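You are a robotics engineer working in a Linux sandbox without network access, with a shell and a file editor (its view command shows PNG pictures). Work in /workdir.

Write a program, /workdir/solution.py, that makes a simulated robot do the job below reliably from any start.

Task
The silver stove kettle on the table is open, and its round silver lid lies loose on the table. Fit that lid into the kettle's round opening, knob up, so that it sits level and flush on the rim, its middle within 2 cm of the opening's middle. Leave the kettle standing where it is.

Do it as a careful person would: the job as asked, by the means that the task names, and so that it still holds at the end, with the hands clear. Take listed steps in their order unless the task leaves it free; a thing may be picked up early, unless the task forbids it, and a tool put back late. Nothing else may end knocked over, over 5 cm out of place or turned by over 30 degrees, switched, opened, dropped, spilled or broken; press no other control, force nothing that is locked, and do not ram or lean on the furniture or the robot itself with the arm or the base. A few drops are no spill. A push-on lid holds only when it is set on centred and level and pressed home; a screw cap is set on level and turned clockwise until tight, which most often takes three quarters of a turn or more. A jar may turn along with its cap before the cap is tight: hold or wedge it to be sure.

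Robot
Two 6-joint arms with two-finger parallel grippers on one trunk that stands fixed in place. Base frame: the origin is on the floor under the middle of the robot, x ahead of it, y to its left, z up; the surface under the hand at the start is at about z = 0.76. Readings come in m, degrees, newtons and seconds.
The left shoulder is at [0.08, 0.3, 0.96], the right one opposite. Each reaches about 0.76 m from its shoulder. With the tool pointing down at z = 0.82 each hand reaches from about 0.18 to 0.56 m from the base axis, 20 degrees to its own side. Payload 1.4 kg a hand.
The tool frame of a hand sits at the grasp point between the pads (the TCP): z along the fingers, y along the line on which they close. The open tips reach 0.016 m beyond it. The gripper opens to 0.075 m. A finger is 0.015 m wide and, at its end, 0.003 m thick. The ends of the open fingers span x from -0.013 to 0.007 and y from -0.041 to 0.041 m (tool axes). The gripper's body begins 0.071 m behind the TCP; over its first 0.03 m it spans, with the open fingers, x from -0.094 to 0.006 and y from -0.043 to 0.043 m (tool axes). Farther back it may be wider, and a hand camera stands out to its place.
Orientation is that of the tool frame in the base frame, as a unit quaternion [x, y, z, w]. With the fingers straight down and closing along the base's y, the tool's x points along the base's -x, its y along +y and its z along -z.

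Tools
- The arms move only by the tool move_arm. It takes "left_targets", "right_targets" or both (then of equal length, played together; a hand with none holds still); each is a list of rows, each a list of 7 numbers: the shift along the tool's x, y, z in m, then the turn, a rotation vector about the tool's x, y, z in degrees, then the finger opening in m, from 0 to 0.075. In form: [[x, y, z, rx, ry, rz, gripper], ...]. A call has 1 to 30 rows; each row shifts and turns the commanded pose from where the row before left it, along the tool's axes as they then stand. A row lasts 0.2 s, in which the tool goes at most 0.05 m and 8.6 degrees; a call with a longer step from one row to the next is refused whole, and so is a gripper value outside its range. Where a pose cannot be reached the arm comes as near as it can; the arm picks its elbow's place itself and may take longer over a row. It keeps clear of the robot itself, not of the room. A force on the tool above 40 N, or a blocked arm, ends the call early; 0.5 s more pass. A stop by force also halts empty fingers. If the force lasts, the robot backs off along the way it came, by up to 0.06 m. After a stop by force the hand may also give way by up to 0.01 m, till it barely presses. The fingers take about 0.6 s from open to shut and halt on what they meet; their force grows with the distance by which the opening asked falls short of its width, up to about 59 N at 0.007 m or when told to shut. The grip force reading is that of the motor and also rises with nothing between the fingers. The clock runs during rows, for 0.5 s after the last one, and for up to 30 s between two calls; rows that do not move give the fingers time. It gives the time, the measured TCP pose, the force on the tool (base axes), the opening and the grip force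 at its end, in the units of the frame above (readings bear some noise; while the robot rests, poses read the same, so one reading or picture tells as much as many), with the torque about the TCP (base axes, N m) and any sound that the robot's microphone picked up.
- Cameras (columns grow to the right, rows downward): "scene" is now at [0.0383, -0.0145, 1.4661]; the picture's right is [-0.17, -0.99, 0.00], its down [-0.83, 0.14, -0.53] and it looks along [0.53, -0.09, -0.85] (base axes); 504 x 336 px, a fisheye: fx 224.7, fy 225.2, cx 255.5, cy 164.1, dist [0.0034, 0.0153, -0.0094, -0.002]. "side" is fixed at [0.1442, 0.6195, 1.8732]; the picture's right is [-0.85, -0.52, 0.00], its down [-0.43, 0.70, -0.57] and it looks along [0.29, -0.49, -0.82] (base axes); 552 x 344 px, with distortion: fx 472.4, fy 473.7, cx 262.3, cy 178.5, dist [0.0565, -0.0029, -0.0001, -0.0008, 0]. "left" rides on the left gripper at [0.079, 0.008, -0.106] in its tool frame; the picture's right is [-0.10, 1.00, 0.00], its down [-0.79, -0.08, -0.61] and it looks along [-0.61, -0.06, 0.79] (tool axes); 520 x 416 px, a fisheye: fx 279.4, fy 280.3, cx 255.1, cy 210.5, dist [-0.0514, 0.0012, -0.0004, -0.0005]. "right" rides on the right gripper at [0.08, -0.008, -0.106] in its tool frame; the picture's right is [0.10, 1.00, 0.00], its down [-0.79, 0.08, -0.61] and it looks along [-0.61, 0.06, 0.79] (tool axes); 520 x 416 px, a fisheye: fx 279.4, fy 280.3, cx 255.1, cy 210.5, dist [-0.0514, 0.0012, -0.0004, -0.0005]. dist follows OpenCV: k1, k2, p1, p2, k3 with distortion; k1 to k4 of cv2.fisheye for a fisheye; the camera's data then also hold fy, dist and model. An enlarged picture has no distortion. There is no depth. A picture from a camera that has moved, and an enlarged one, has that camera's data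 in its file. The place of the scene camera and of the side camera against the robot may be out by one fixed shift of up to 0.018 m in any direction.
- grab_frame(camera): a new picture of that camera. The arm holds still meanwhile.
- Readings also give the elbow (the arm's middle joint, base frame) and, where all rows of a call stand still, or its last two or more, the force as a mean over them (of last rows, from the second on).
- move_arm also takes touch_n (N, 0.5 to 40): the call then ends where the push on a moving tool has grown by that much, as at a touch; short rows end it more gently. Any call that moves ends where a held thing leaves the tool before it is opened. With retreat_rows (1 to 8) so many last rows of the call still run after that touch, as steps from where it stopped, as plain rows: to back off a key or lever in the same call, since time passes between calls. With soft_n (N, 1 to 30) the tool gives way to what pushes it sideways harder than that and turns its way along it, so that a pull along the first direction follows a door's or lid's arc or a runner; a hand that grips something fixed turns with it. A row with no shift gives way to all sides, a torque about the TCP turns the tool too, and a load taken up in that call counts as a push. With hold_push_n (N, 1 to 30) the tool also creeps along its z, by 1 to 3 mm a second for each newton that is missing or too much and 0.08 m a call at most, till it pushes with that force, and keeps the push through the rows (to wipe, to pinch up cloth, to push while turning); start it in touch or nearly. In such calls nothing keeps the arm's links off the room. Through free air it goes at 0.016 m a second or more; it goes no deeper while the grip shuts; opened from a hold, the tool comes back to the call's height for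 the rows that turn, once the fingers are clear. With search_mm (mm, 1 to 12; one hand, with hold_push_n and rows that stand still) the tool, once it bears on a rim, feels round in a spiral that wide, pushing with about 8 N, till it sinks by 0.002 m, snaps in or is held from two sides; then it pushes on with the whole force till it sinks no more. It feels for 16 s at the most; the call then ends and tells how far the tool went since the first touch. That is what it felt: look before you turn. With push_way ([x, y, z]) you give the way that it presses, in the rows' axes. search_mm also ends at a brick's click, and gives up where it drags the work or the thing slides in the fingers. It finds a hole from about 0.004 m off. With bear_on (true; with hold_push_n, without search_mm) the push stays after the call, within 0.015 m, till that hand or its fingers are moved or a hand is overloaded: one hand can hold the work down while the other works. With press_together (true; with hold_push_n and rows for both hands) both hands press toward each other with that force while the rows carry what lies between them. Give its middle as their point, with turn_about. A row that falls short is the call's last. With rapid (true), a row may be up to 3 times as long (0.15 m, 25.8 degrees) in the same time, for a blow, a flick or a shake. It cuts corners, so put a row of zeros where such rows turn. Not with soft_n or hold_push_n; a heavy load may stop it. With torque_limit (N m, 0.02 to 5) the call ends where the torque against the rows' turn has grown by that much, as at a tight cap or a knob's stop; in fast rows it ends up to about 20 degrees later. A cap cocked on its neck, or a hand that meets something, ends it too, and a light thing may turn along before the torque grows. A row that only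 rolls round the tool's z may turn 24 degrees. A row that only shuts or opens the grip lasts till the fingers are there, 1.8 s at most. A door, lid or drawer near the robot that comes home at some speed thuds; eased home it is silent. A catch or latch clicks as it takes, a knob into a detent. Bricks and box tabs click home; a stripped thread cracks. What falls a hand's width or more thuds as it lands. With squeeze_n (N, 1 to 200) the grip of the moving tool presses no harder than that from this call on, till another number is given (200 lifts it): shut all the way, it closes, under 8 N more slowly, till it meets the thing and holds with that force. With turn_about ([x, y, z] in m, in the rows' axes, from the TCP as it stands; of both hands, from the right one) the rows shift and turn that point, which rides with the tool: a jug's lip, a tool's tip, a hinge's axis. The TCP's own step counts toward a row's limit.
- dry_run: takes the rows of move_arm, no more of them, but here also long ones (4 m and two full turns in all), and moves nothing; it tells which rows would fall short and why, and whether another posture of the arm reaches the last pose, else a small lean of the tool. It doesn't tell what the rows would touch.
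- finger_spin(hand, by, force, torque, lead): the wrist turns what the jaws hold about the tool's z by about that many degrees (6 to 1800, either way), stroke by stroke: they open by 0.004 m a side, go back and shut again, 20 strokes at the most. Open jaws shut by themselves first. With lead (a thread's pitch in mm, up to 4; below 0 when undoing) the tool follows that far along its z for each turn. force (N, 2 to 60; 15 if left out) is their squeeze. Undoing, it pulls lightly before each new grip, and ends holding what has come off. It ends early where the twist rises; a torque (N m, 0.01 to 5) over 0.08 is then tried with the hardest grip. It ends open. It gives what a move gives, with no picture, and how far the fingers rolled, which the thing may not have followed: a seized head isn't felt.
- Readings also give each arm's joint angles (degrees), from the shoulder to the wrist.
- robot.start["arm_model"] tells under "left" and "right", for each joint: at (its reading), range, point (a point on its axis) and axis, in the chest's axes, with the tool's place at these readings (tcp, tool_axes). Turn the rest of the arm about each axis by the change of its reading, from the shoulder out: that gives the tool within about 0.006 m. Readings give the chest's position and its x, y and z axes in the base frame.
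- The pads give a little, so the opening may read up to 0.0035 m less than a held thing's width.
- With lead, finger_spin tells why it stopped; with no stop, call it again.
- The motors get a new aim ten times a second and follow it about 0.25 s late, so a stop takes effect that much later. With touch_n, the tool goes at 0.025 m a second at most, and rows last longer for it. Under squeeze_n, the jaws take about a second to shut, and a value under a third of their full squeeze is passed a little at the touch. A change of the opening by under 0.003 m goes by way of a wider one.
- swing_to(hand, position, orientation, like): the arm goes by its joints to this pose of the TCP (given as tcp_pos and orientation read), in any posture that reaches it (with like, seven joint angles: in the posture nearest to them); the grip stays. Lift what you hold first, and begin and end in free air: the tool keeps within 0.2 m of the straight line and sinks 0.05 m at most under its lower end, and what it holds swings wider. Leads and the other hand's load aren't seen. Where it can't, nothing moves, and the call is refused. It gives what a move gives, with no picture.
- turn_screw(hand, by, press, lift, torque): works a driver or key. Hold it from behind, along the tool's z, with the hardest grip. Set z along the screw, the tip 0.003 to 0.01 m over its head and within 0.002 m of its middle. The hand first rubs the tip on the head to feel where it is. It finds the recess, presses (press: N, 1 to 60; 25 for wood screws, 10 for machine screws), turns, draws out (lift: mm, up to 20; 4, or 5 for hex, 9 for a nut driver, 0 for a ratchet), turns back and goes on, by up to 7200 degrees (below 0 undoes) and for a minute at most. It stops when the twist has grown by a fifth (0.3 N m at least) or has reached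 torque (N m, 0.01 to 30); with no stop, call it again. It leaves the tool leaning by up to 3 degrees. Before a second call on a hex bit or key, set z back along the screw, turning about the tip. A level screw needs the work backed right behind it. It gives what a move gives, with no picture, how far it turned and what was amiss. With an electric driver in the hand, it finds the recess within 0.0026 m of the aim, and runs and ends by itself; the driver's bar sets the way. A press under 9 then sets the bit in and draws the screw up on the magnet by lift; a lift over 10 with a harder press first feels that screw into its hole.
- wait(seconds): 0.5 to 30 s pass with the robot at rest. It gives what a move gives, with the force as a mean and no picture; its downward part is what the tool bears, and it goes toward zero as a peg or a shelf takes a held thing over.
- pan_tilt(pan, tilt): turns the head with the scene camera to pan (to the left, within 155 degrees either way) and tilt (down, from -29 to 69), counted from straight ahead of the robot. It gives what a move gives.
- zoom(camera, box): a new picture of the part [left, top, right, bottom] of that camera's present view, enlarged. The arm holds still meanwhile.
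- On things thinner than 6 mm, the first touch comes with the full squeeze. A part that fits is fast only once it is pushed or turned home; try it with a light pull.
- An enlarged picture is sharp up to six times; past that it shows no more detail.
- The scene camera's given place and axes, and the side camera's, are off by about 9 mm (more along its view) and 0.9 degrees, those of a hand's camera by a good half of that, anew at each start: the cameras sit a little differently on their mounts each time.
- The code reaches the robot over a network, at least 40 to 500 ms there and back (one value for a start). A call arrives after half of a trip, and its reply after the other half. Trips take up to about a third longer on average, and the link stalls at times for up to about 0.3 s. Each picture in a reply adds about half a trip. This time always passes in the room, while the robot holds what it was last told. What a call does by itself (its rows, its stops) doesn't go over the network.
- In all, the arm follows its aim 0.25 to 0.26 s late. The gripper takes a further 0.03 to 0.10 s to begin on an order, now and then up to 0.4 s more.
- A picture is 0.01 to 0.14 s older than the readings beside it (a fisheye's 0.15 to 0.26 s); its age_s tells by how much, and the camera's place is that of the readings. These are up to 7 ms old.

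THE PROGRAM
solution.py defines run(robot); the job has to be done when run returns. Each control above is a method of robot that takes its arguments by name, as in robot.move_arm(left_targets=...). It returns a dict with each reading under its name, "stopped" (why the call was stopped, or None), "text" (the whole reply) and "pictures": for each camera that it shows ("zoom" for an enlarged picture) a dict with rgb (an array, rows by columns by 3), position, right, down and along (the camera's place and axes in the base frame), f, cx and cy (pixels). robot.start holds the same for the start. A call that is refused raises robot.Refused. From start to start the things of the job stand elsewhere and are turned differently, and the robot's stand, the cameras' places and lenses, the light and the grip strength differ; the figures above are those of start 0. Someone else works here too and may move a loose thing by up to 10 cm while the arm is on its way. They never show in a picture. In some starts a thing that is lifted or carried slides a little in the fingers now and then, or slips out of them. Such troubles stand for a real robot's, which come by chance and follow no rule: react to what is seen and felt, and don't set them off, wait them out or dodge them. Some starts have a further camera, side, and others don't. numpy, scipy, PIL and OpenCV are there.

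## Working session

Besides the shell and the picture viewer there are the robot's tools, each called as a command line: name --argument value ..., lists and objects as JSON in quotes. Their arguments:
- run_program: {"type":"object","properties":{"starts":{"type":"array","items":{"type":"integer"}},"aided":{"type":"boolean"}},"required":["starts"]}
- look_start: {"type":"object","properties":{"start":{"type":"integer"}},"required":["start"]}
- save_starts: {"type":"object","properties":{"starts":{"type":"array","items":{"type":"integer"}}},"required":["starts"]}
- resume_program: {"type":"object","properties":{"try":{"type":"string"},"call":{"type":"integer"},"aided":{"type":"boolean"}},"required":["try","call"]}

Start 0 reads:
time: 0.0
left_tcp_pos: [0.3961, 0.2977, 0.8849]
left_orientation: [0.004, 1.0, -0.003, -0.002]
left_force: [-0.6, 0.7, 0.3]
left_moment: [-0.01, -0.02, -0.02]
left_width: 0.0749
left_grip_force: 0.0
left_joint angles: [0.3, 26.8, 0.0, 93.2, 60.2, 89.7, -0.3]
left_elbow: [0.1989, 0.2992, 1.1963]
right_tcp_pos: [0.3975, -0.3022, 0.8844]
right_orientation: [0.0, 1.0, -0.002, 0.001]
right_force: [0.5, -0.4, -0.2]
right_moment: [0.03, 0.0, -0.01]
right_width: 0.0749
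right_grip_force: 0.1
right_joint angles: [-0.3, 26.8, 0.0, 93.3, 59.8, 90.2, -0.2]
right_elbow: [0.1991, -0.301, 1.196]
chest position: [0.0, 0.0002, 0.9599]
chest axes: [[1.0, 0.0, 0.0], [0.0, 1.0, 0.0], [0.0, 0.0, 1.0]]
head pan, tilt: [-9.8, 57.8]
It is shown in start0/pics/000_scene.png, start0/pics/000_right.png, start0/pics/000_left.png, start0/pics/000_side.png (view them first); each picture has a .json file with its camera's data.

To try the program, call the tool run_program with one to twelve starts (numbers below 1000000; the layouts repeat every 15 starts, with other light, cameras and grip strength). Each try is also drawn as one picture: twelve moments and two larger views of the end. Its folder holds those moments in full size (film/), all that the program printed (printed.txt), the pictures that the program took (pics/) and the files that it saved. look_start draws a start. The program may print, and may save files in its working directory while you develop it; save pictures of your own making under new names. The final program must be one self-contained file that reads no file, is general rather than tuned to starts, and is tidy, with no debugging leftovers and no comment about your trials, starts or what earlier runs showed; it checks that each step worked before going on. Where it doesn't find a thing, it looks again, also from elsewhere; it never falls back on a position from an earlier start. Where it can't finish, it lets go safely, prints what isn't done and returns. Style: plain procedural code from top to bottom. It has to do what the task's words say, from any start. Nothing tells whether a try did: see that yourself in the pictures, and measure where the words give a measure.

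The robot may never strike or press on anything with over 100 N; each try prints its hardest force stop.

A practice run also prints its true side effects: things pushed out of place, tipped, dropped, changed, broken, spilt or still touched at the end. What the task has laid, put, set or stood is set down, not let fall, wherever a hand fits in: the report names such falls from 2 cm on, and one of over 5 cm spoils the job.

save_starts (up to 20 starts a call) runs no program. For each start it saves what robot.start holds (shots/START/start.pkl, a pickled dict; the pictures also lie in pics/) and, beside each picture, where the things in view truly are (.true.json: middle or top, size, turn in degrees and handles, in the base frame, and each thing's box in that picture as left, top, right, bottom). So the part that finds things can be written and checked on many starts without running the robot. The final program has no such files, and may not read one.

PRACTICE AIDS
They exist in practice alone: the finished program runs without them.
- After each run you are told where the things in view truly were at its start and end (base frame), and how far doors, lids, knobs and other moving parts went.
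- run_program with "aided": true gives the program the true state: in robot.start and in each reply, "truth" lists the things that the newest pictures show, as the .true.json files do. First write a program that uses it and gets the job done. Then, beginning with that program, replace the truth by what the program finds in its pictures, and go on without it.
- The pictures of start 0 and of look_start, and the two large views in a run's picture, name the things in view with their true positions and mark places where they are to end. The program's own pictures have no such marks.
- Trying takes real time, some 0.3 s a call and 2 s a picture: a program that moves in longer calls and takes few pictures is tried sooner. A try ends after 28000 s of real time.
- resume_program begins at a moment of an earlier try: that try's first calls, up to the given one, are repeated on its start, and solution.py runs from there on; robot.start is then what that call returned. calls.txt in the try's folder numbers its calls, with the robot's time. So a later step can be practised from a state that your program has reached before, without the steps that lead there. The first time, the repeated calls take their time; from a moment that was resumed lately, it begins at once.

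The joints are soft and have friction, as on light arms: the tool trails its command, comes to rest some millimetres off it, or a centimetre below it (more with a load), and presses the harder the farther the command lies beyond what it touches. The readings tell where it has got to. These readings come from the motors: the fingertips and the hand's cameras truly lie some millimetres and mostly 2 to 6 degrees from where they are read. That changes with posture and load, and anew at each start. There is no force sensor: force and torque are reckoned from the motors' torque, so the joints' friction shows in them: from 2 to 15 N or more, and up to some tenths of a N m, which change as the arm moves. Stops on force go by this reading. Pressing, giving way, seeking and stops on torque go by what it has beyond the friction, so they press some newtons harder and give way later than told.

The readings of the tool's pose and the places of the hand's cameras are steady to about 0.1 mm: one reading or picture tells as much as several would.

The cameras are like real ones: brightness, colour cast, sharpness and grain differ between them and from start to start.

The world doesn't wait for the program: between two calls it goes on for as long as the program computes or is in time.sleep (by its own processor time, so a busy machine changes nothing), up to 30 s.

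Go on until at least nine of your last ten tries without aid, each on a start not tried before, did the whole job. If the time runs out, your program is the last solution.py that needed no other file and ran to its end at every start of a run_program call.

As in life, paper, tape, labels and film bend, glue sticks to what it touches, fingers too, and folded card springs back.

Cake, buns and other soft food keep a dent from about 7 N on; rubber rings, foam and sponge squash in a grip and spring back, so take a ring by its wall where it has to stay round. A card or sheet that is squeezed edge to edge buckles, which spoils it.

```bash
cd /workdir; ls -laR . | head -50; cat start0/pics/*.json; nproc; free -g; python3 -c "import cv2, scipy, numpy; print(cv2.__version__, scipy.__version__, numpy.__version__)"
```

```text
.:
total 16
drwxr-xr-x  4 agent agent 4096 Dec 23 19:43 .
drwxr-xr-x 22 root  root  4096 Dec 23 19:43 ..
drwxr-xr-x  2 agent agent 4096 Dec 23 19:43 pics
drwxr-xr-x  3 agent agent 4096 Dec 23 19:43 start0

./pics:
total 8
drwxr-xr-x 2 agent agent 4096 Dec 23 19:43 .
drwxr-xr-x 4 agent agent 4096 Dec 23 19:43 ..

./start0:
total 12
drwxr-xr-x 3 agent agent 4096 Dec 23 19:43 .
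drwxr-xr-x 4 agent agent 4096 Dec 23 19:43 ..
drwxr-xr-x 2 agent agent 4096 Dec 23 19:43 pics

./start0/pics:
total 1088
drwxr-xr-x 2 agent agent   4096 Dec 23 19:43 .
drwxr-xr-x 3 agent agent   4096 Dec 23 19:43 ..
-rw-r--r-- 1 agent agent    276 Jan  1  1970 000_left.json
-rw-r--r-- 1 agent agent 313141 Jan  1  1970 000_left.png
-rw-r--r-- 1 agent agent    274 Jan  1  1970 000_right.json
-rw-r--r-- 1 agent agent 302702 Jan  1  1970 000_right.png
-rw-r--r-- 1 agent agent    275 Jan  1  1970 000_scene.json
-rw-r--r-- 1 agent agent 226920 Jan  1  1970 000_scene.png
-rw-r--r-- 1 agent agent    278 Jan  1  1970 000_side.json
-rw-r--r-- 1 agent agent 239731 Jan  1  1970 000_side.png
{"position": [0.3172, 0.307, 0.9921], "right": [0.1063, 0.9943, -0.0055], "down": [0.788, -0.0808, 0.6104], "along": [0.6065, -0.0693, -0.7921], "f": 279.4, "cx": 255.1, "cy": 210.5, "fy": 280.3, "dist": [-0.0514, 0.0012, -0.0004, -0.0005], "model": "fisheye", "age_s": 0.184}{"position": [0.3175, -0.3087, 0.991], "right": [-0.0967, 0.9953, -0.0029], "down": [0.785, 0.078, 0.6146], "along": [0.612, 0.0572, -0.7888], "f": 279.4, "cx": 255.1, "cy": 210.5, "fy": 280.3, "dist": [-0.0514, 0.0012, -0.0004, -0.0005], "model": "fisheye", "age_s": 0.198}{"position": [0.0383, -0.0145, 1.4661], "right": [-0.1699, -0.9855, 0.0], "down": [-0.8338, 0.1437, -0.533], "along": [0.5253, -0.0906, -0.8461], "f": 224.7, "cx": 255.5, "cy": 164.1, "fy": 225.2, "dist": [0.0034, 0.0153, -0.0094, -0.002], "model": "fisheye", "age_s": 0.234}{"position": [0.1442, 0.6195, 1.8732], "right": [-0.8548, -0.519, 0.0], "down": [-0.4272, 0.7037, -0.5677], "along": [0.2946, -0.4852, -0.8232], "f": 472.4, "cx": 262.3, "cy": 178.5, "fy": 473.7, "dist": [0.0565, -0.0029, -0.0001, -0.0008, 0], "model": "radial", "age_s": 0.063}2
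               total        used        free      shared  buff/cache   available
Mem:               3           0           3           0           0           3
Swap:              0           0           0
4.12.0 1.16.1 2.3.5
```

View /workdir/start0/pics/000_scene.png

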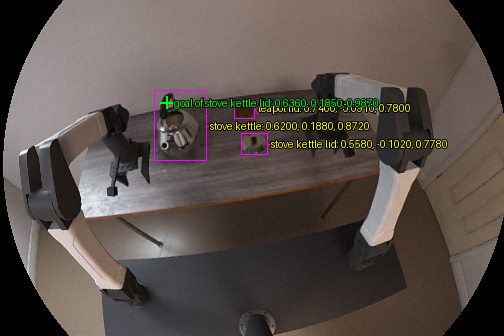

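View /workdir/start0/pics/000_right.png

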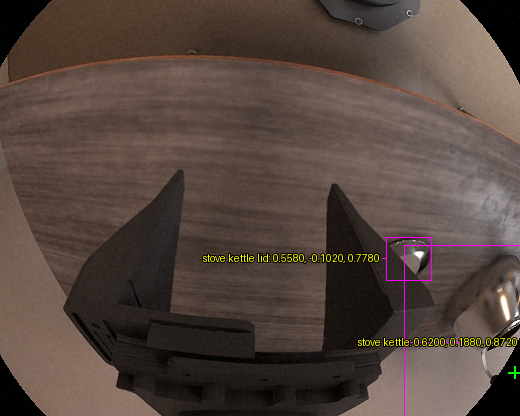

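View /workdir/start0/pics/000_left.png

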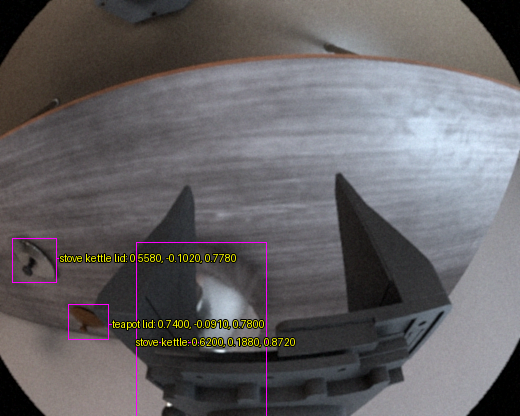

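View /workdir/start0/pics/000_side.png

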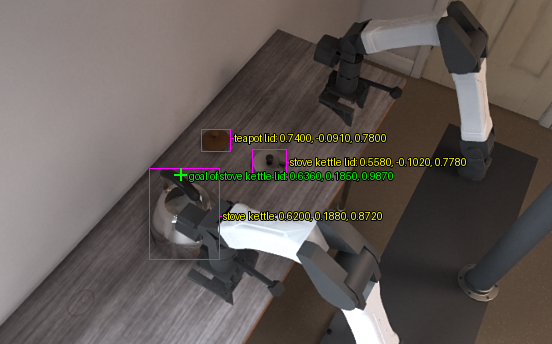

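save_starts --starts '[0,1,2,3,4,5,6,7,8,9,10,11,12,13,14,15,16,17,18,19]'

```text
shots/0: start.pkl, pics/000_scene.true.json, pics/000_right.true.json, pics/000_left.true.json, pics/000_side.true.json
shots/1: start.pkl, pics/000_scene.true.json, pics/000_right.true.json, pics/000_left.true.json, pics/000_side.true.json
shots/2: start.pkl, pics/000_scene.true.json, pics/000_right.true.json, pics/000_left.true.json, pics/000_side.true.json
shots/3: start.pkl, pics/000_scene.true.json, pics/000_right.true.json, pics/000_left.true.json, pics/000_side.true.json
shots/4: start.pkl, pics/000_scene.true.json, pics/000_right.true.json, pics/000_left.true.json, pics/000_side.true.json
shots/5: start.pkl, pics/000_scene.true.json, pics/000_right.true.json, pics/000_left.true.json, pics/000_side.true.json
shots/6: start.pkl, pics/000_scene.true.json, pics/000_right.true.json, pics/000_left.true.json, pics/000_side.true.json
shots/7: start.pkl, pics/000_scene.true.json, pics/000_right.true.json, pics/000_left.true.json, pics/000_side.true.json
shots/8: start.pkl, pics/000_scene.true.json, pics/000_right.true.json, pics/000_left.true.json, pics/000_side.true.json
shots/9: start.pkl, pics/000_scene.true.json, pics/000_right.true.json, pics/000_left.true.json, pics/000_side.true.json
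shots/10: start.pkl, pics/000_scene.true.json, pics/000_right.true.json, pics/000_left.true.json, pics/000_side.true.json
shots/11: start.pkl, pics/000_scene.true.json, pics/000_right.true.json, pics/000_left.true.json, pics/000_side.true.json
shots/12: start.pkl, pics/000_scene.true.json, pics/000_right.true.json, pics/000_left.true.json, pics/000_side.true.json
shots/13: start.pkl, pics/000_scene.true.json, pics/000_right.true.json, pics/000_left.true.json, pics/000_side.true.json
shots/14: start.pkl, pics/000_scene.true.json, pics/000_right.true.json, pics/000_left.true.json, pics/000_side.true.json
shots/15: start.pkl, pics/000_scene.true.json, pics/000_right.true.json, pics/000_left.true.json, pics/000_side.true.json
shots/16: start.pkl, pics/000_scene.true.json, pics/000_right.true.json, pics/000_left.true.json, pics/000_side.true.json
shots/17: start.pkl, pics/000_scene.true.json, pics/000_right.true.json, pics/000_left.true.json, pics/000_side.true.json
shots/18: start.pkl, pics/000_scene.true.json, pics/000_right.true.json, pics/000_left.true.json, pics/000_side.true.json
shots/19: start.pkl, pics/000_scene.true.json, pics/000_right.true.json, pics/000_left.true.json, pics/000_side.true.json
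```

```bash
cd /workdir; ls shots/0 shots/0/pics; cat shots/0/pics/000_scene.true.json; echo; python3 -c "
import pickle
s=pickle.load(open('shots/0/start.pkl','rb'))
for k,v in s.items():
    if k=='pictures':
        for c,p in v.items(): print(c,{a:(b if a!='rgb' else b.shape) for a,b in p.items()})
    else: print(k,repr(v))
"
```

```text
shots/0:
pics
start.pkl

shots/0/pics:
000_left.json
000_left.png
000_left.true.json
000_right.json
000_right.png
000_right.true.json
000_scene.json
000_scene.png
000_scene.true.json
000_side.json
000_side.png
000_side.true.json
{"time_s": 0.0, "things": [{"name": "stove kettle lid", "centre": [0.558, -0.102, 0.778], "size": [0.098, 0.098, 0.037], "yaw": -11.0, "tilt": 0, "foot_top_z": [0.76, 0.797], "handles": [[0.558, -0.102, 0.793]], "box": [241, 133, 267, 154]}, {"name": "stove kettle", "centre": [0.62, 0.188, 0.872], "size": [0.232, 0.199, 0.224], "yaw": -9.0, "tilt": 0, "foot_top_z": [0.76, 0.984], "handles": [[0.636, 0.185, 0.971]], "box": [154, 90, 206, 160]}, {"name": "teapot lid", "centre": [0.74, -0.091, 0.78], "size": [0.086, 0.086, 0.04], "yaw": 90.0, "tilt": 0, "foot_top_z": [0.76, 0.8], "handles": [[0.74, -0.091, 0.796]], "box": [234, 103, 254, 118]}]}
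stopped None
text 'time: 0.0\nleft_tcp_pos: [0.3961, 0.2977, 0.8849]\nleft_orientation: [0.004, 1.0, -0.003, -0.002]\nleft_force: [-0.6, 0.7, 0.3]\nleft_moment: [-0.01, -0.02, -0.02]\nleft_width: 0.0749\nleft_grip_force: 0.0\nleft_joint angles: [0.3, 26.8, 0.0, 93.2, 60.2, 89.7, -0.3]\nleft_elbow: [0.1989, 0.2992, 1.1963]\nright_tcp_pos: [0.3975, -0.3022, 0.8844]\nright_orientation: [0.0, 1.0, -0.002, 0.001]\nright_force: [0.5, -0.4, -0.2]\nright_moment: [0.03, 0.0, -0.01]\nright_width: 0.0749\nright_grip_force: 0.1\nright_joint angles: [-0.3, 26.8, 0.0, 93.3, 59.8, 90.2, -0.2]\nright_elbow: [0.1991, -0.301, 1.196]\nchest position: [0.0, 0.0002, 0.9599]\nchest axes: [[1.0, 0.0, 0.0], [0.0, 1.0, 0.0], [0.0, 0.0, 1.0]]\nhead pan, tilt: [-9.8, 57.8]'
time 0.0
left_tcp_pos [0.3961, 0.2977, 0.8849]
left_orientation [0.004, 1.0, -0.003, -0.002]
left_force [-0.6, 0.7, 0.3]
left_moment [-0.01, -0.02, -0.02]
left_width 0.0749
left_grip_force 0.0
left_joint angles [0.3, 26.8, 0.0, 93.2, 60.2, 89.7, -0.3]
left_elbow [0.1989, 0.2992, 1.1963]
right_tcp_pos [0.3975, -0.3022, 0.8844]
right_orientation [0.0, 1.0, -0.002, 0.001]
right_force [0.5, -0.4, -0.2]
right_moment [0.03, 0.0, -0.01]
right_width 0.0749
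right_grip_force 0.1
right_joint angles [-0.3, 26.8, 0.0, 93.3, 59.8, 90.2, -0.2]
right_elbow [0.1991, -0.301, 1.196]
chest position [0.0, 0.0002, 0.9599]
chest axes [[1.0, 0.0, 0.0], [0.0, 1.0, 0.0], [0.0, 0.0, 1.0]]
head pan, tilt [-9.8, 57.8]
scene {'position': array([ 0.0383, -0.0145,  1.4661]), 'right': array([-0.1699, -0.9855,  0.    ]), 'down': array([-0.8338,  0.1437, -0.533 ]), 'along': array([ 0.5253, -0.0906, -0.8461]), 'f': 224.7, 'cx': 255.5, 'cy': 164.1, 'fy': 225.2, 'dist': array([ 0.0034,  0.0153, -0.0094, -0.002 ]), 'model': 'fisheye', 'age_s': 0.234, 'rgb': (336, 504, 3)}
right {'position': array([ 0.3175, -0.3087,  0.991 ]), 'right': array([-0.0967,  0.9953, -0.0029]), 'down': array([0.785 , 0.078 , 0.6146]), 'along': array([ 0.612 ,  0.0572, -0.7888]), 'f': 279.4, 'cx': 255.1, 'cy': 210.5, 'fy': 280.3, 'dist': array([-0.0514,  0.0012, -0.0004, -0.0005]), 'model': 'fisheye', 'age_s': 0.198, 'rgb': (416, 520, 3)}
left {'position': array([0.3172, 0.307 , 0.9921]), 'right': array([ 0.1063,  0.9943, -0.0055]), 'down': array([ 0.788 , -0.0808,  0.6104]), 'along': array([ 0.6065, -0.0693, -0.7921]), 'f': 279.4, 'cx': 255.1, 'cy': 210.5, 'fy': 280.3, 'dist': array([-0.0514,  0.0012, -0.0004, -0.0005]), 'model': 'fisheye', 'age_s': 0.184, 'rgb': (416, 520, 3)}
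side {'position': array([0.1442, 0.6195, 1.8732]), 'right': array([-0.8548, -0.519 ,  0.    ]), 'down': array([-0.4272,  0.7037, -0.5677]), 'along': array([ 0.2946, -0.4852, -0.8232]), 'f': 472.4, 'cx': 262.3, 'cy': 178.5, 'fy': 473.7, 'dist': array([ 0.0565, -0.0029, -0.0001, -0.0008,  0.    ]), 'model': 'radial', 'age_s': 0.063, 'rgb': (344, 552, 3)}
arm_model {'left': {'at': [0.25, 26.8, 0.0, 93.2, 60.23, 89.69, -0.26], 'range': [[-148.0, 173.0], [-88.0, 118.0], [0.0, 0.0], [2.0, 175.0], [-88.0, 88.0], [2.0, 178.0], [-118.0, 118.0]], 'point': [[0.06, 0.3, -0.0409], [0.08, 0.2999, 0.0], [0.08, 0.2999, 0.0], [0.1991, 0.2994, 0.2356], [0.4412, 0.2983, 0.1651], [0.4804, 0.2981, 0.0909], [0.4408, 0.2981, 0.0558]], 'axis': [[0.0, 0.0, -1.0], [0.0044, 1.0, 0.0], [0.0, 0.0, 0.0], [0.0044, 1.0, 0.0], [0.0044, 1.0, 0.0], [1.0, -0.0044, -0.0041], [0.0041, 0.0054, 1.0]], 'slides': [False, False, False, False, False, False, False], 'tcp': [0.3962, 0.2978, -0.075], 'tool_axes': [[-1.0, 0.0089, 0.0041], [0.0089, 0.9999, -0.0054], [-0.0041, -0.0054, -1.0]]}, 'right': {'at': [-0.27, 26.77, 0.0, 93.28, 59.83, 90.15, -0.23], 'range': [[-148.0, 173.0], [-88.0, 118.0], [0.0, 0.0], [2.0, 175.0], [-88.0, 88.0], [2.0, 178.0], [-118.0, 118.0]], 'point': [[0.06, -0.3, -0.0409], [0.08, -0.3001, 0.0], [0.08, -0.3001, 0.0], [0.1989, -0.3006, 0.2357], [0.441, -0.3017, 0.1649], [0.4807, -0.302, 0.091], [0.4413, -0.3019, 0.0556]], 'axis': [[0.0, 0.0, 1.0], [0.0046, 1.0, 0.0], [0.0, 0.0, 0.0], [0.0046, 1.0, 0.0], [0.0046, 1.0, 0.0], [-1.0, 0.0046, -0.0021], [0.0021, -0.0027, -1.0]], 'slides': [False, False, False, False, False, False, False], 'tcp': [0.3975, -0.3022, -0.0755], 'tool_axes': [[-1.0, 0.0006, -0.0021], [0.0006, 1.0, -0.0027], [0.0021, -0.0027, -1.0]]}}
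```

```bash
cd /workdir; python3 -c "
import pickle,json,glob
for i in range(20):
    s=pickle.load(open(f'shots/{i}/start.pkl','rb'))
    seen={}
    for f in glob.glob(f'shots/{i}/pics/*.true.json'):
        t=json.load(open(f))
        t=t if isinstance(t,list) else t.get('things',t)
        for o in t:
            o=dict(o); o.pop('box',None); seen[o['name']]=o
    print(i,list(s['pictures']),s['left_tcp_pos'],s['right_tcp_pos'],s.get('head pan, tilt'),s['pictures']['scene']['position'])
    for o in seen.values(): print('    ',o)
"
```

```text
0 ['scene', 'right', 'left', 'side'] [0.3961, 0.2977, 0.8849] [0.3975, -0.3022, 0.8844] [-9.8, 57.8] [ 0.0383 -0.0145  1.4661]
     {'name': 'stove kettle lid', 'centre': [0.558, -0.102, 0.778], 'size': [0.098, 0.098, 0.037], 'yaw': -11.0, 'tilt': 0, 'foot_top_z': [0.76, 0.797], 'handles': [[0.558, -0.102, 0.793]]}
     {'name': 'stove kettle', 'centre': [0.62, 0.188, 0.872], 'size': [0.232, 0.199, 0.224], 'yaw': -9.0, 'tilt': 0, 'foot_top_z': [0.76, 0.984], 'handles': [[0.636, 0.185, 0.971]]}
     {'name': 'teapot lid', 'centre': [0.74, -0.091, 0.78], 'size': [0.086, 0.086, 0.04], 'yaw': 90.0, 'tilt': 0, 'foot_top_z': [0.76, 0.8], 'handles': [[0.74, -0.091, 0.796]]}
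1 ['scene', 'right', 'left', 'side'] [0.3977, 0.2998, 0.8869] [0.3983, -0.2994, 0.8854] [26.2, 68.8] [0.0142 0.0296 1.4515]
     {'name': 'stove kettle lid', 'centre': [0.399, -0.033, 0.778], 'size': [0.098, 0.098, 0.037], 'yaw': 42.0, 'tilt': 0, 'foot_top_z': [0.76, 0.797], 'handles': [[0.399, -0.033, 0.793]]}
     {'name': 'stove kettle', 'centre': [0.53, 0.203, 0.872], 'size': [0.232, 0.199, 0.224], 'yaw': -32.0, 'tilt': 0, 'foot_top_z': [0.76, 0.984], 'handles': [[0.544, 0.194, 0.971]]}
     {'name': 'teapot lid', 'centre': [0.64, -0.077, 0.78], 'size': [0.086, 0.086, 0.04], 'yaw': 90.0, 'tilt': 0, 'foot_top_z': [0.76, 0.8], 'handles': [[0.64, -0.077, 0.796]]}
2 ['scene', 'right', 'left', 'side'] [0.3985, 0.2979, 0.8844] [0.3986, -0.3033, 0.8839] [-19.9, 43.8] [ 0.0523 -0.0356  1.4894]
     {'name': 'stove kettle lid', 'centre': [0.423, -0.201, 0.778], 'size': [0.098, 0.098, 0.037], 'yaw': 3.0, 'tilt': 0, 'foot_top_z': [0.76, 0.797], 'handles': [[0.423, -0.201, 0.793]]}
     {'name': 'stove kettle', 'centre': [0.588, 0.092, 0.872], 'size': [0.232, 0.199, 0.224], 'yaw': -82.0, 'tilt': 0, 'foot_top_z': [0.76, 0.984], 'handles': [[0.59, 0.076, 0.971]]}
     {'name': 'teapot lid', 'centre': [0.589, -0.24, 0.78], 'size': [0.086, 0.086, 0.04], 'yaw': 90.0, 'tilt': 0, 'foot_top_z': [0.76, 0.8], 'handles': [[0.589, -0.24, 0.796]]}
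3 ['scene', 'right', 'left', 'side'] [0.3965, 0.3001, 0.8859] [0.3978, -0.3006, 0.8847] [4.6, 42.0] [0.0602 0.0085 1.4927]
     {'name': 'stove kettle lid', 'centre': [0.426, -0.263, 0.778], 'size': [0.098, 0.098, 0.037], 'yaw': 33.0, 'tilt': 0, 'foot_top_z': [0.76, 0.797], 'handles': [[0.426, -0.263, 0.793]]}
     {'name': 'stove kettle', 'centre': [0.516, -0.02, 0.872], 'size': [0.232, 0.199, 0.224], 'yaw': 99.0, 'tilt': 0, 'foot_top_z': [0.76, 0.984], 'handles': [[0.513, -0.004, 0.971]]}
     {'name': 'teapot lid', 'centre': [0.669, -0.24, 0.78], 'size': [0.086, 0.086, 0.04], 'yaw': 90.0, 'tilt': 0, 'foot_top_z': [0.76, 0.8], 'handles': [[0.669, -0.24, 0.796]]}
4 ['scene', 'right', 'left', 'side'] [0.3966, 0.2974, 0.8845] [0.3981, -0.2971, 0.8841] [41.1, 61.7] [0.0137 0.0521 1.4604]
     {'name': 'stove kettle lid', 'centre': [0.42, -0.054, 0.778], 'size': [0.098, 0.098, 0.037], 'yaw': 175.0, 'tilt': 0, 'foot_top_z': [0.76, 0.797], 'handles': [[0.42, -0.054, 0.793]]}
     {'name': 'stove kettle', 'centre': [0.511, 0.164, 0.872], 'size': [0.232, 0.199, 0.224], 'yaw': 167.0, 'tilt': 0, 'foot_top_z': [0.76, 0.984], 'handles': [[0.495, 0.168, 0.971]]}
     {'name': 'teapot lid', 'centre': [0.594, -0.19, 0.78], 'size': [0.086, 0.086, 0.04], 'yaw': 90.0, 'tilt': 0, 'foot_top_z': [0.76, 0.8], 'handles': [[0.594, -0.19, 0.796]]}
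5 ['scene', 'right', 'left', 'side'] [0.3973, 0.2973, 0.8846] [0.3996, -0.2994, 0.8843] [-7.1, 67.5] [ 0.0228 -0.0086  1.4529]
     {'name': 'stove kettle lid', 'centre': [0.464, -0.192, 0.778], 'size': [0.098, 0.098, 0.037], 'yaw': -101.0, 'tilt': 0, 'foot_top_z': [0.76, 0.797], 'handles': [[0.464, -0.192, 0.793]]}
     {'name': 'stove kettle', 'centre': [0.483, 0.089, 0.872], 'size': [0.232, 0.199, 0.224], 'yaw': -110.0, 'tilt': 0, 'foot_top_z': [0.76, 0.984], 'handles': [[0.477, 0.073, 0.971]]}
     {'name': 'teapot lid', 'centre': [0.721, -0.19, 0.78], 'size': [0.086, 0.086, 0.04], 'yaw': 90.0, 'tilt': 0, 'foot_top_z': [0.76, 0.8], 'handles': [[0.721, -0.19, 0.796]]}
6 ['scene', 'right', 'left', 'side'] [0.3069, 0.3017, 0.8847] [0.3978, -0.2989, 0.8838] [20.1, 49.4] [0.0457 0.0335 1.4796]
     {'name': 'stove kettle lid', 'centre': [0.589, -0.074, 0.778], 'size': [0.098, 0.098, 0.037], 'yaw': 168.0, 'tilt': 0, 'foot_top_z': [0.76, 0.797], 'handles': [[0.589, -0.074, 0.793]]}
     {'name': 'stove kettle', 'centre': [0.503, 0.262, 0.872], 'size': [0.232, 0.199, 0.224], 'yaw': 108.0, 'tilt': 0, 'foot_top_z': [0.76, 0.984], 'handles': [[0.498, 0.278, 0.971]]}
     {'name': 'teapot lid', 'centre': [0.74, -0.031, 0.78], 'size': [0.086, 0.086, 0.04], 'yaw': 90.0, 'tilt': 0, 'foot_top_z': [0.76, 0.8], 'handles': [[0.74, -0.031, 0.796]]}
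7 ['scene', 'right', 'left', 'side'] [0.3074, 0.3024, 0.8849] [0.3937, -0.3003, 0.8845] [49.7, 63.1] [0.0037 0.0587 1.4585]
     {'name': 'stove kettle lid', 'centre': [0.462, 0.064, 0.778], 'size': [0.098, 0.098, 0.037], 'yaw': -87.0, 'tilt': 0, 'foot_top_z': [0.76, 0.797], 'handles': [[0.462, 0.064, 0.793]]}
     {'name': 'stove kettle', 'centre': [0.46, 0.28, 0.872], 'size': [0.232, 0.199, 0.224], 'yaw': 81.0, 'tilt': 0, 'foot_top_z': [0.76, 0.984], 'handles': [[0.463, 0.296, 0.971]]}
8 ['scene', 'right', 'left', 'side'] [0.3935, 0.3002, 0.8883] [0.3974, -0.3025, 0.8844] [36.3, 36.9] [0.0439 0.066  1.5024]
     {'name': 'stove kettle lid', 'centre': [0.415, 0.027, 0.778], 'size': [0.098, 0.098, 0.037], 'yaw': -87.0, 'tilt': 0, 'foot_top_z': [0.76, 0.797], 'handles': [[0.415, 0.027, 0.793]]}
     {'name': 'stove kettle', 'centre': [0.559, 0.211, 0.872], 'size': [0.232, 0.199, 0.224], 'yaw': -173.0, 'tilt': 0, 'foot_top_z': [0.76, 0.984], 'handles': [[0.543, 0.209, 0.971]]}
     {'name': 'teapot lid', 'centre': [0.69, -0.021, 0.78], 'size': [0.086, 0.086, 0.04], 'yaw': 90.0, 'tilt': 0, 'foot_top_z': [0.76, 0.8], 'handles': [[0.69, -0.021, 0.796]]}
9 ['scene', 'right', 'left', 'side'] [0.3965, 0.2973, 0.885] [0.3972, -0.2987, 0.8842] [34.5, 68.8] [0.0093 0.0379 1.4515]
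     {'name': 'stove kettle lid', 'centre': [0.503, -0.072, 0.778], 'size': [0.098, 0.098, 0.037], 'yaw': 41.0, 'tilt': 0, 'foot_top_z': [0.76, 0.797], 'handles': [[0.503, -0.072, 0.793]]}
     {'name': 'stove kettle', 'centre': [0.527, 0.219, 0.872], 'size': [0.232, 0.199, 0.224], 'yaw': 65.0, 'tilt': 0, 'foot_top_z': [0.76, 0.984], 'handles': [[0.534, 0.234, 0.971]]}
     {'name': 'teapot lid', 'centre': [0.74, -0.107, 0.78], 'size': [0.086, 0.086, 0.04], 'yaw': 90.0, 'tilt': 0, 'foot_top_z': [0.76, 0.8], 'handles': [[0.74, -0.107, 0.796]]}
10 ['scene', 'right', 'left', 'side'] [0.3057, 0.3003, 0.885] [0.3976, -0.301, 0.8844] [17.8, 59.9] [0.0323 0.0252 1.4631]
     {'name': 'stove kettle lid', 'centre': [0.442, -0.105, 0.778], 'size': [0.098, 0.098, 0.037], 'yaw': 11.0, 'tilt': 0, 'foot_top_z': [0.76, 0.797], 'handles': [[0.442, -0.105, 0.793]]}
     {'name': 'stove kettle', 'centre': [0.454, 0.176, 0.872], 'size': [0.232, 0.199, 0.224], 'yaw': 86.0, 'tilt': 0, 'foot_top_z': [0.76, 0.984], 'handles': [[0.455, 0.193, 0.971]]}
     {'name': 'teapot lid', 'centre': [0.697, -0.14, 0.78], 'size': [0.086, 0.086, 0.04], 'yaw': 90.0, 'tilt': 0, 'foot_top_z': [0.76, 0.8], 'handles': [[0.697, -0.14, 0.796]]}
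11 ['scene', 'right', 'left', 'side'] [0.3965, 0.299, 0.8851] [0.3968, -0.3013, 0.8842] [24.2, 37.9] [0.0548 0.0454 1.5004]
     {'name': 'stove kettle lid', 'centre': [0.506, 0.077, 0.778], 'size': [0.098, 0.098, 0.037], 'yaw': 86.0, 'tilt': 0, 'foot_top_z': [0.76, 0.797], 'handles': [[0.506, 0.077, 0.793]]}
     {'name': 'stove kettle', 'centre': [0.588, 0.283, 0.872], 'size': [0.232, 0.199, 0.224], 'yaw': -175.0, 'tilt': 0, 'foot_top_z': [0.76, 0.984], 'handles': [[0.571, 0.282, 0.971]]}
     {'name': 'teapot lid', 'centre': [0.64, 0.004, 0.78], 'size': [0.086, 0.086, 0.04], 'yaw': 90.0, 'tilt': 0, 'foot_top_z': [0.76, 0.8], 'handles': [[0.64, 0.004, 0.796]]}
12 ['scene', 'right', 'left', 'side'] [0.398, 0.3038, 0.8859] [0.3975, -0.2996, 0.8845] [2.5, 49.4] [0.0515 0.0042 1.4796]
     {'name': 'stove kettle lid', 'centre': [0.365, -0.18, 0.778], 'size': [0.098, 0.098, 0.037], 'yaw': 114.0, 'tilt': 0, 'foot_top_z': [0.76, 0.797], 'handles': [[0.365, -0.18, 0.793]]}
     {'name': 'stove kettle', 'centre': [0.581, 0.111, 0.872], 'size': [0.232, 0.199, 0.224], 'yaw': 161.0, 'tilt': 0, 'foot_top_z': [0.76, 0.984], 'handles': [[0.565, 0.116, 0.971]]}
     {'name': 'teapot lid', 'centre': [0.568, -0.19, 0.78], 'size': [0.086, 0.086, 0.04], 'yaw': 90.0, 'tilt': 0, 'foot_top_z': [0.76, 0.8], 'handles': [[0.568, -0.19, 0.796]]}
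13 ['scene', 'right', 'left', 'side'] [0.3057, 0.2977, 0.8853] [0.3977, -0.2981, 0.8847] [23.8, 62.4] [0.0256 0.0316 1.4596]
     {'name': 'stove kettle lid', 'centre': [0.513, -0.02, 0.778], 'size': [0.098, 0.098, 0.037], 'yaw': 46.0, 'tilt': 0, 'foot_top_z': [0.76, 0.797], 'handles': [[0.513, -0.02, 0.793]]}
     {'name': 'stove kettle', 'centre': [0.518, 0.276, 0.872], 'size': [0.232, 0.199, 0.224], 'yaw': 175.0, 'tilt': 0, 'foot_top_z': [0.76, 0.984], 'handles': [[0.501, 0.277, 0.971]]}
14 ['scene', 'right', 'left', 'side'] [0.3987, 0.2996, 0.8856] [0.3981, -0.2972, 0.8841] [21.5, 59.4] [0.0312 0.0304 1.4638]
     {'name': 'stove kettle lid', 'centre': [0.444, -0.003, 0.778], 'size': [0.098, 0.098, 0.037], 'yaw': 142.0, 'tilt': 0, 'foot_top_z': [0.76, 0.797], 'handles': [[0.444, -0.003, 0.793]]}
     {'name': 'stove kettle', 'centre': [0.605, 0.189, 0.872], 'size': [0.232, 0.199, 0.224], 'yaw': 175.0, 'tilt': 0, 'foot_top_z': [0.76, 0.984], 'handles': [[0.588, 0.19, 0.971]]}
     {'name': 'teapot lid', 'centre': [0.64, -0.1, 0.78], 'size': [0.086, 0.086, 0.04], 'yaw': 90.0, 'tilt': 0, 'foot_top_z': [0.76, 0.8], 'handles': [[0.64, -0.1, 0.796]]}
15 ['scene', 'right', 'left', 'side'] [0.396, 0.3017, 0.8848] [0.3974, -0.302, 0.8843] [22.5, 45.2] [0.049  0.0393 1.4869]
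     {'name': 'stove kettle lid', 'centre': [0.558, -0.102, 0.778], 'size': [0.098, 0.098, 0.037], 'yaw': -11.0, 'tilt': 0, 'foot_top_z': [0.76, 0.797], 'handles': [[0.558, -0.102, 0.793]]}
     {'name': 'stove kettle', 'centre': [0.62, 0.188, 0.872], 'size': [0.232, 0.199, 0.224], 'yaw': -9.0, 'tilt': 0, 'foot_top_z': [0.76, 0.984], 'handles': [[0.636, 0.185, 0.971]]}
     {'name': 'teapot lid', 'centre': [0.74, -0.091, 0.78], 'size': [0.086, 0.086, 0.04], 'yaw': 90.0, 'tilt': 0, 'foot_top_z': [0.76, 0.8], 'handles': [[0.74, -0.091, 0.796]]}
16 ['scene', 'right', 'left', 'side'] [0.3976, 0.3012, 0.887] [0.3982, -0.2994, 0.8855] [39.5, 40.6] [0.0373 0.0686 1.4954]
     {'name': 'stove kettle lid', 'centre': [0.399, -0.033, 0.778], 'size': [0.098, 0.098, 0.037], 'yaw': 42.0, 'tilt': 0, 'foot_top_z': [0.76, 0.797], 'handles': [[0.399, -0.033, 0.793]]}
     {'name': 'stove kettle', 'centre': [0.53, 0.203, 0.872], 'size': [0.232, 0.199, 0.224], 'yaw': -32.0, 'tilt': 0, 'foot_top_z': [0.76, 0.984], 'handles': [[0.544, 0.194, 0.971]]}
     {'name': 'teapot lid', 'centre': [0.64, -0.077, 0.78], 'size': [0.086, 0.086, 0.04], 'yaw': 90.0, 'tilt': 0, 'foot_top_z': [0.76, 0.8], 'handles': [[0.64, -0.077, 0.796]]}
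17 ['scene', 'right', 'left', 'side'] [0.398, 0.298, 0.8843] [0.3987, -0.3035, 0.8843] [-18.6, 58.8] [ 0.0336 -0.0268  1.4647]
     {'name': 'stove kettle lid', 'centre': [0.423, -0.201, 0.778], 'size': [0.098, 0.098, 0.037], 'yaw': 3.0, 'tilt': 0, 'foot_top_z': [0.76, 0.797], 'handles': [[0.423, -0.201, 0.793]]}
     {'name': 'stove kettle', 'centre': [0.588, 0.092, 0.872], 'size': [0.232, 0.199, 0.224], 'yaw': -82.0, 'tilt': 0, 'foot_top_z': [0.76, 0.984], 'handles': [[0.59, 0.076, 0.971]]}
     {'name': 'teapot lid', 'centre': [0.589, -0.24, 0.78], 'size': [0.086, 0.086, 0.04], 'yaw': 90.0, 'tilt': 0, 'foot_top_z': [0.76, 0.8], 'handles': [[0.589, -0.24, 0.796]]}
18 ['scene', 'right', 'left', 'side'] [0.3968, 0.3003, 0.8861] [0.3979, -0.3009, 0.8847] [-0.2, 44.9] [ 5.7200e-02 -3.0000e-04  1.4875e+00]
     {'name': 'stove kettle lid', 'centre': [0.426, -0.263, 0.778], 'size': [0.098, 0.098, 0.037], 'yaw': 33.0, 'tilt': 0, 'foot_top_z': [0.76, 0.797], 'handles': [[0.426, -0.263, 0.793]]}
     {'name': 'stove kettle', 'centre': [0.516, -0.02, 0.872], 'size': [0.232, 0.199, 0.224], 'yaw': 99.0, 'tilt': 0, 'foot_top_z': [0.76, 0.984], 'handles': [[0.513, -0.004, 0.971]]}
     {'name': 'teapot lid', 'centre': [0.669, -0.24, 0.78], 'size': [0.086, 0.086, 0.04], 'yaw': 90.0, 'tilt': 0, 'foot_top_z': [0.76, 0.8], 'handles': [[0.669, -0.24, 0.796]]}
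19 ['scene', 'right', 'left', 'side'] [0.397, 0.2973, 0.8856] [0.3983, -0.3008, 0.8846] [2.4, 43.4] [0.0588 0.0045 1.4901]
     {'name': 'stove kettle lid', 'centre': [0.42, -0.054, 0.778], 'size': [0.098, 0.098, 0.037], 'yaw': 175.0, 'tilt': 0, 'foot_top_z': [0.76, 0.797], 'handles': [[0.42, -0.054, 0.793]]}
     {'name': 'stove kettle', 'centre': [0.511, 0.164, 0.872], 'size': [0.232, 0.199, 0.224], 'yaw': 167.0, 'tilt': 0, 'foot_top_z': [0.76, 0.984], 'handles': [[0.495, 0.168, 0.971]]}
     {'name': 'teapot lid', 'centre': [0.594, -0.19, 0.78], 'size': [0.086, 0.086, 0.04], 'yaw': 90.0, 'tilt': 0, 'foot_top_z': [0.76, 0.8], 'handles': [[0.594, -0.19, 0.796]]}
```

```bash
cd /workdir; mkdir -p v; python3 -c "
import cv2,numpy as np
for cam in ['scene','side']:
    ims=[cv2.imread(f'shots/{i}/pics/000_{cam}.png') for i in range(15)]
    print([im.shape for im in ims])
    ims=[cv2.resize(im,(504,336)) for im in ims]
    ims.append(ims[0]*0)
    cv2.imwrite(f'v/all_{cam}.png',np.vstack([np.hstack(ims[r*4:r*4+4]) for r in range(4)]))
"
```

```text
[(336, 504, 3), (336, 504, 3), (336, 504, 3), (336, 504, 3), (336, 504, 3), (336, 504, 3), (336, 504, 3), (336, 504, 3), (336, 504, 3), (336, 504, 3), (336, 504, 3), (336, 504, 3), (336, 504, 3), (336, 504, 3), (336, 504, 3)]
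[(344, 552, 3), (344, 552, 3), (344, 552, 3), (344, 552, 3), (344, 552, 3), (344, 552, 3), (344, 552, 3), (344, 552, 3), (344, 552, 3), (344, 552, 3), (344, 552, 3), (344, 552, 3), (344, 552, 3), (344, 552, 3), (344, 552, 3)]
```

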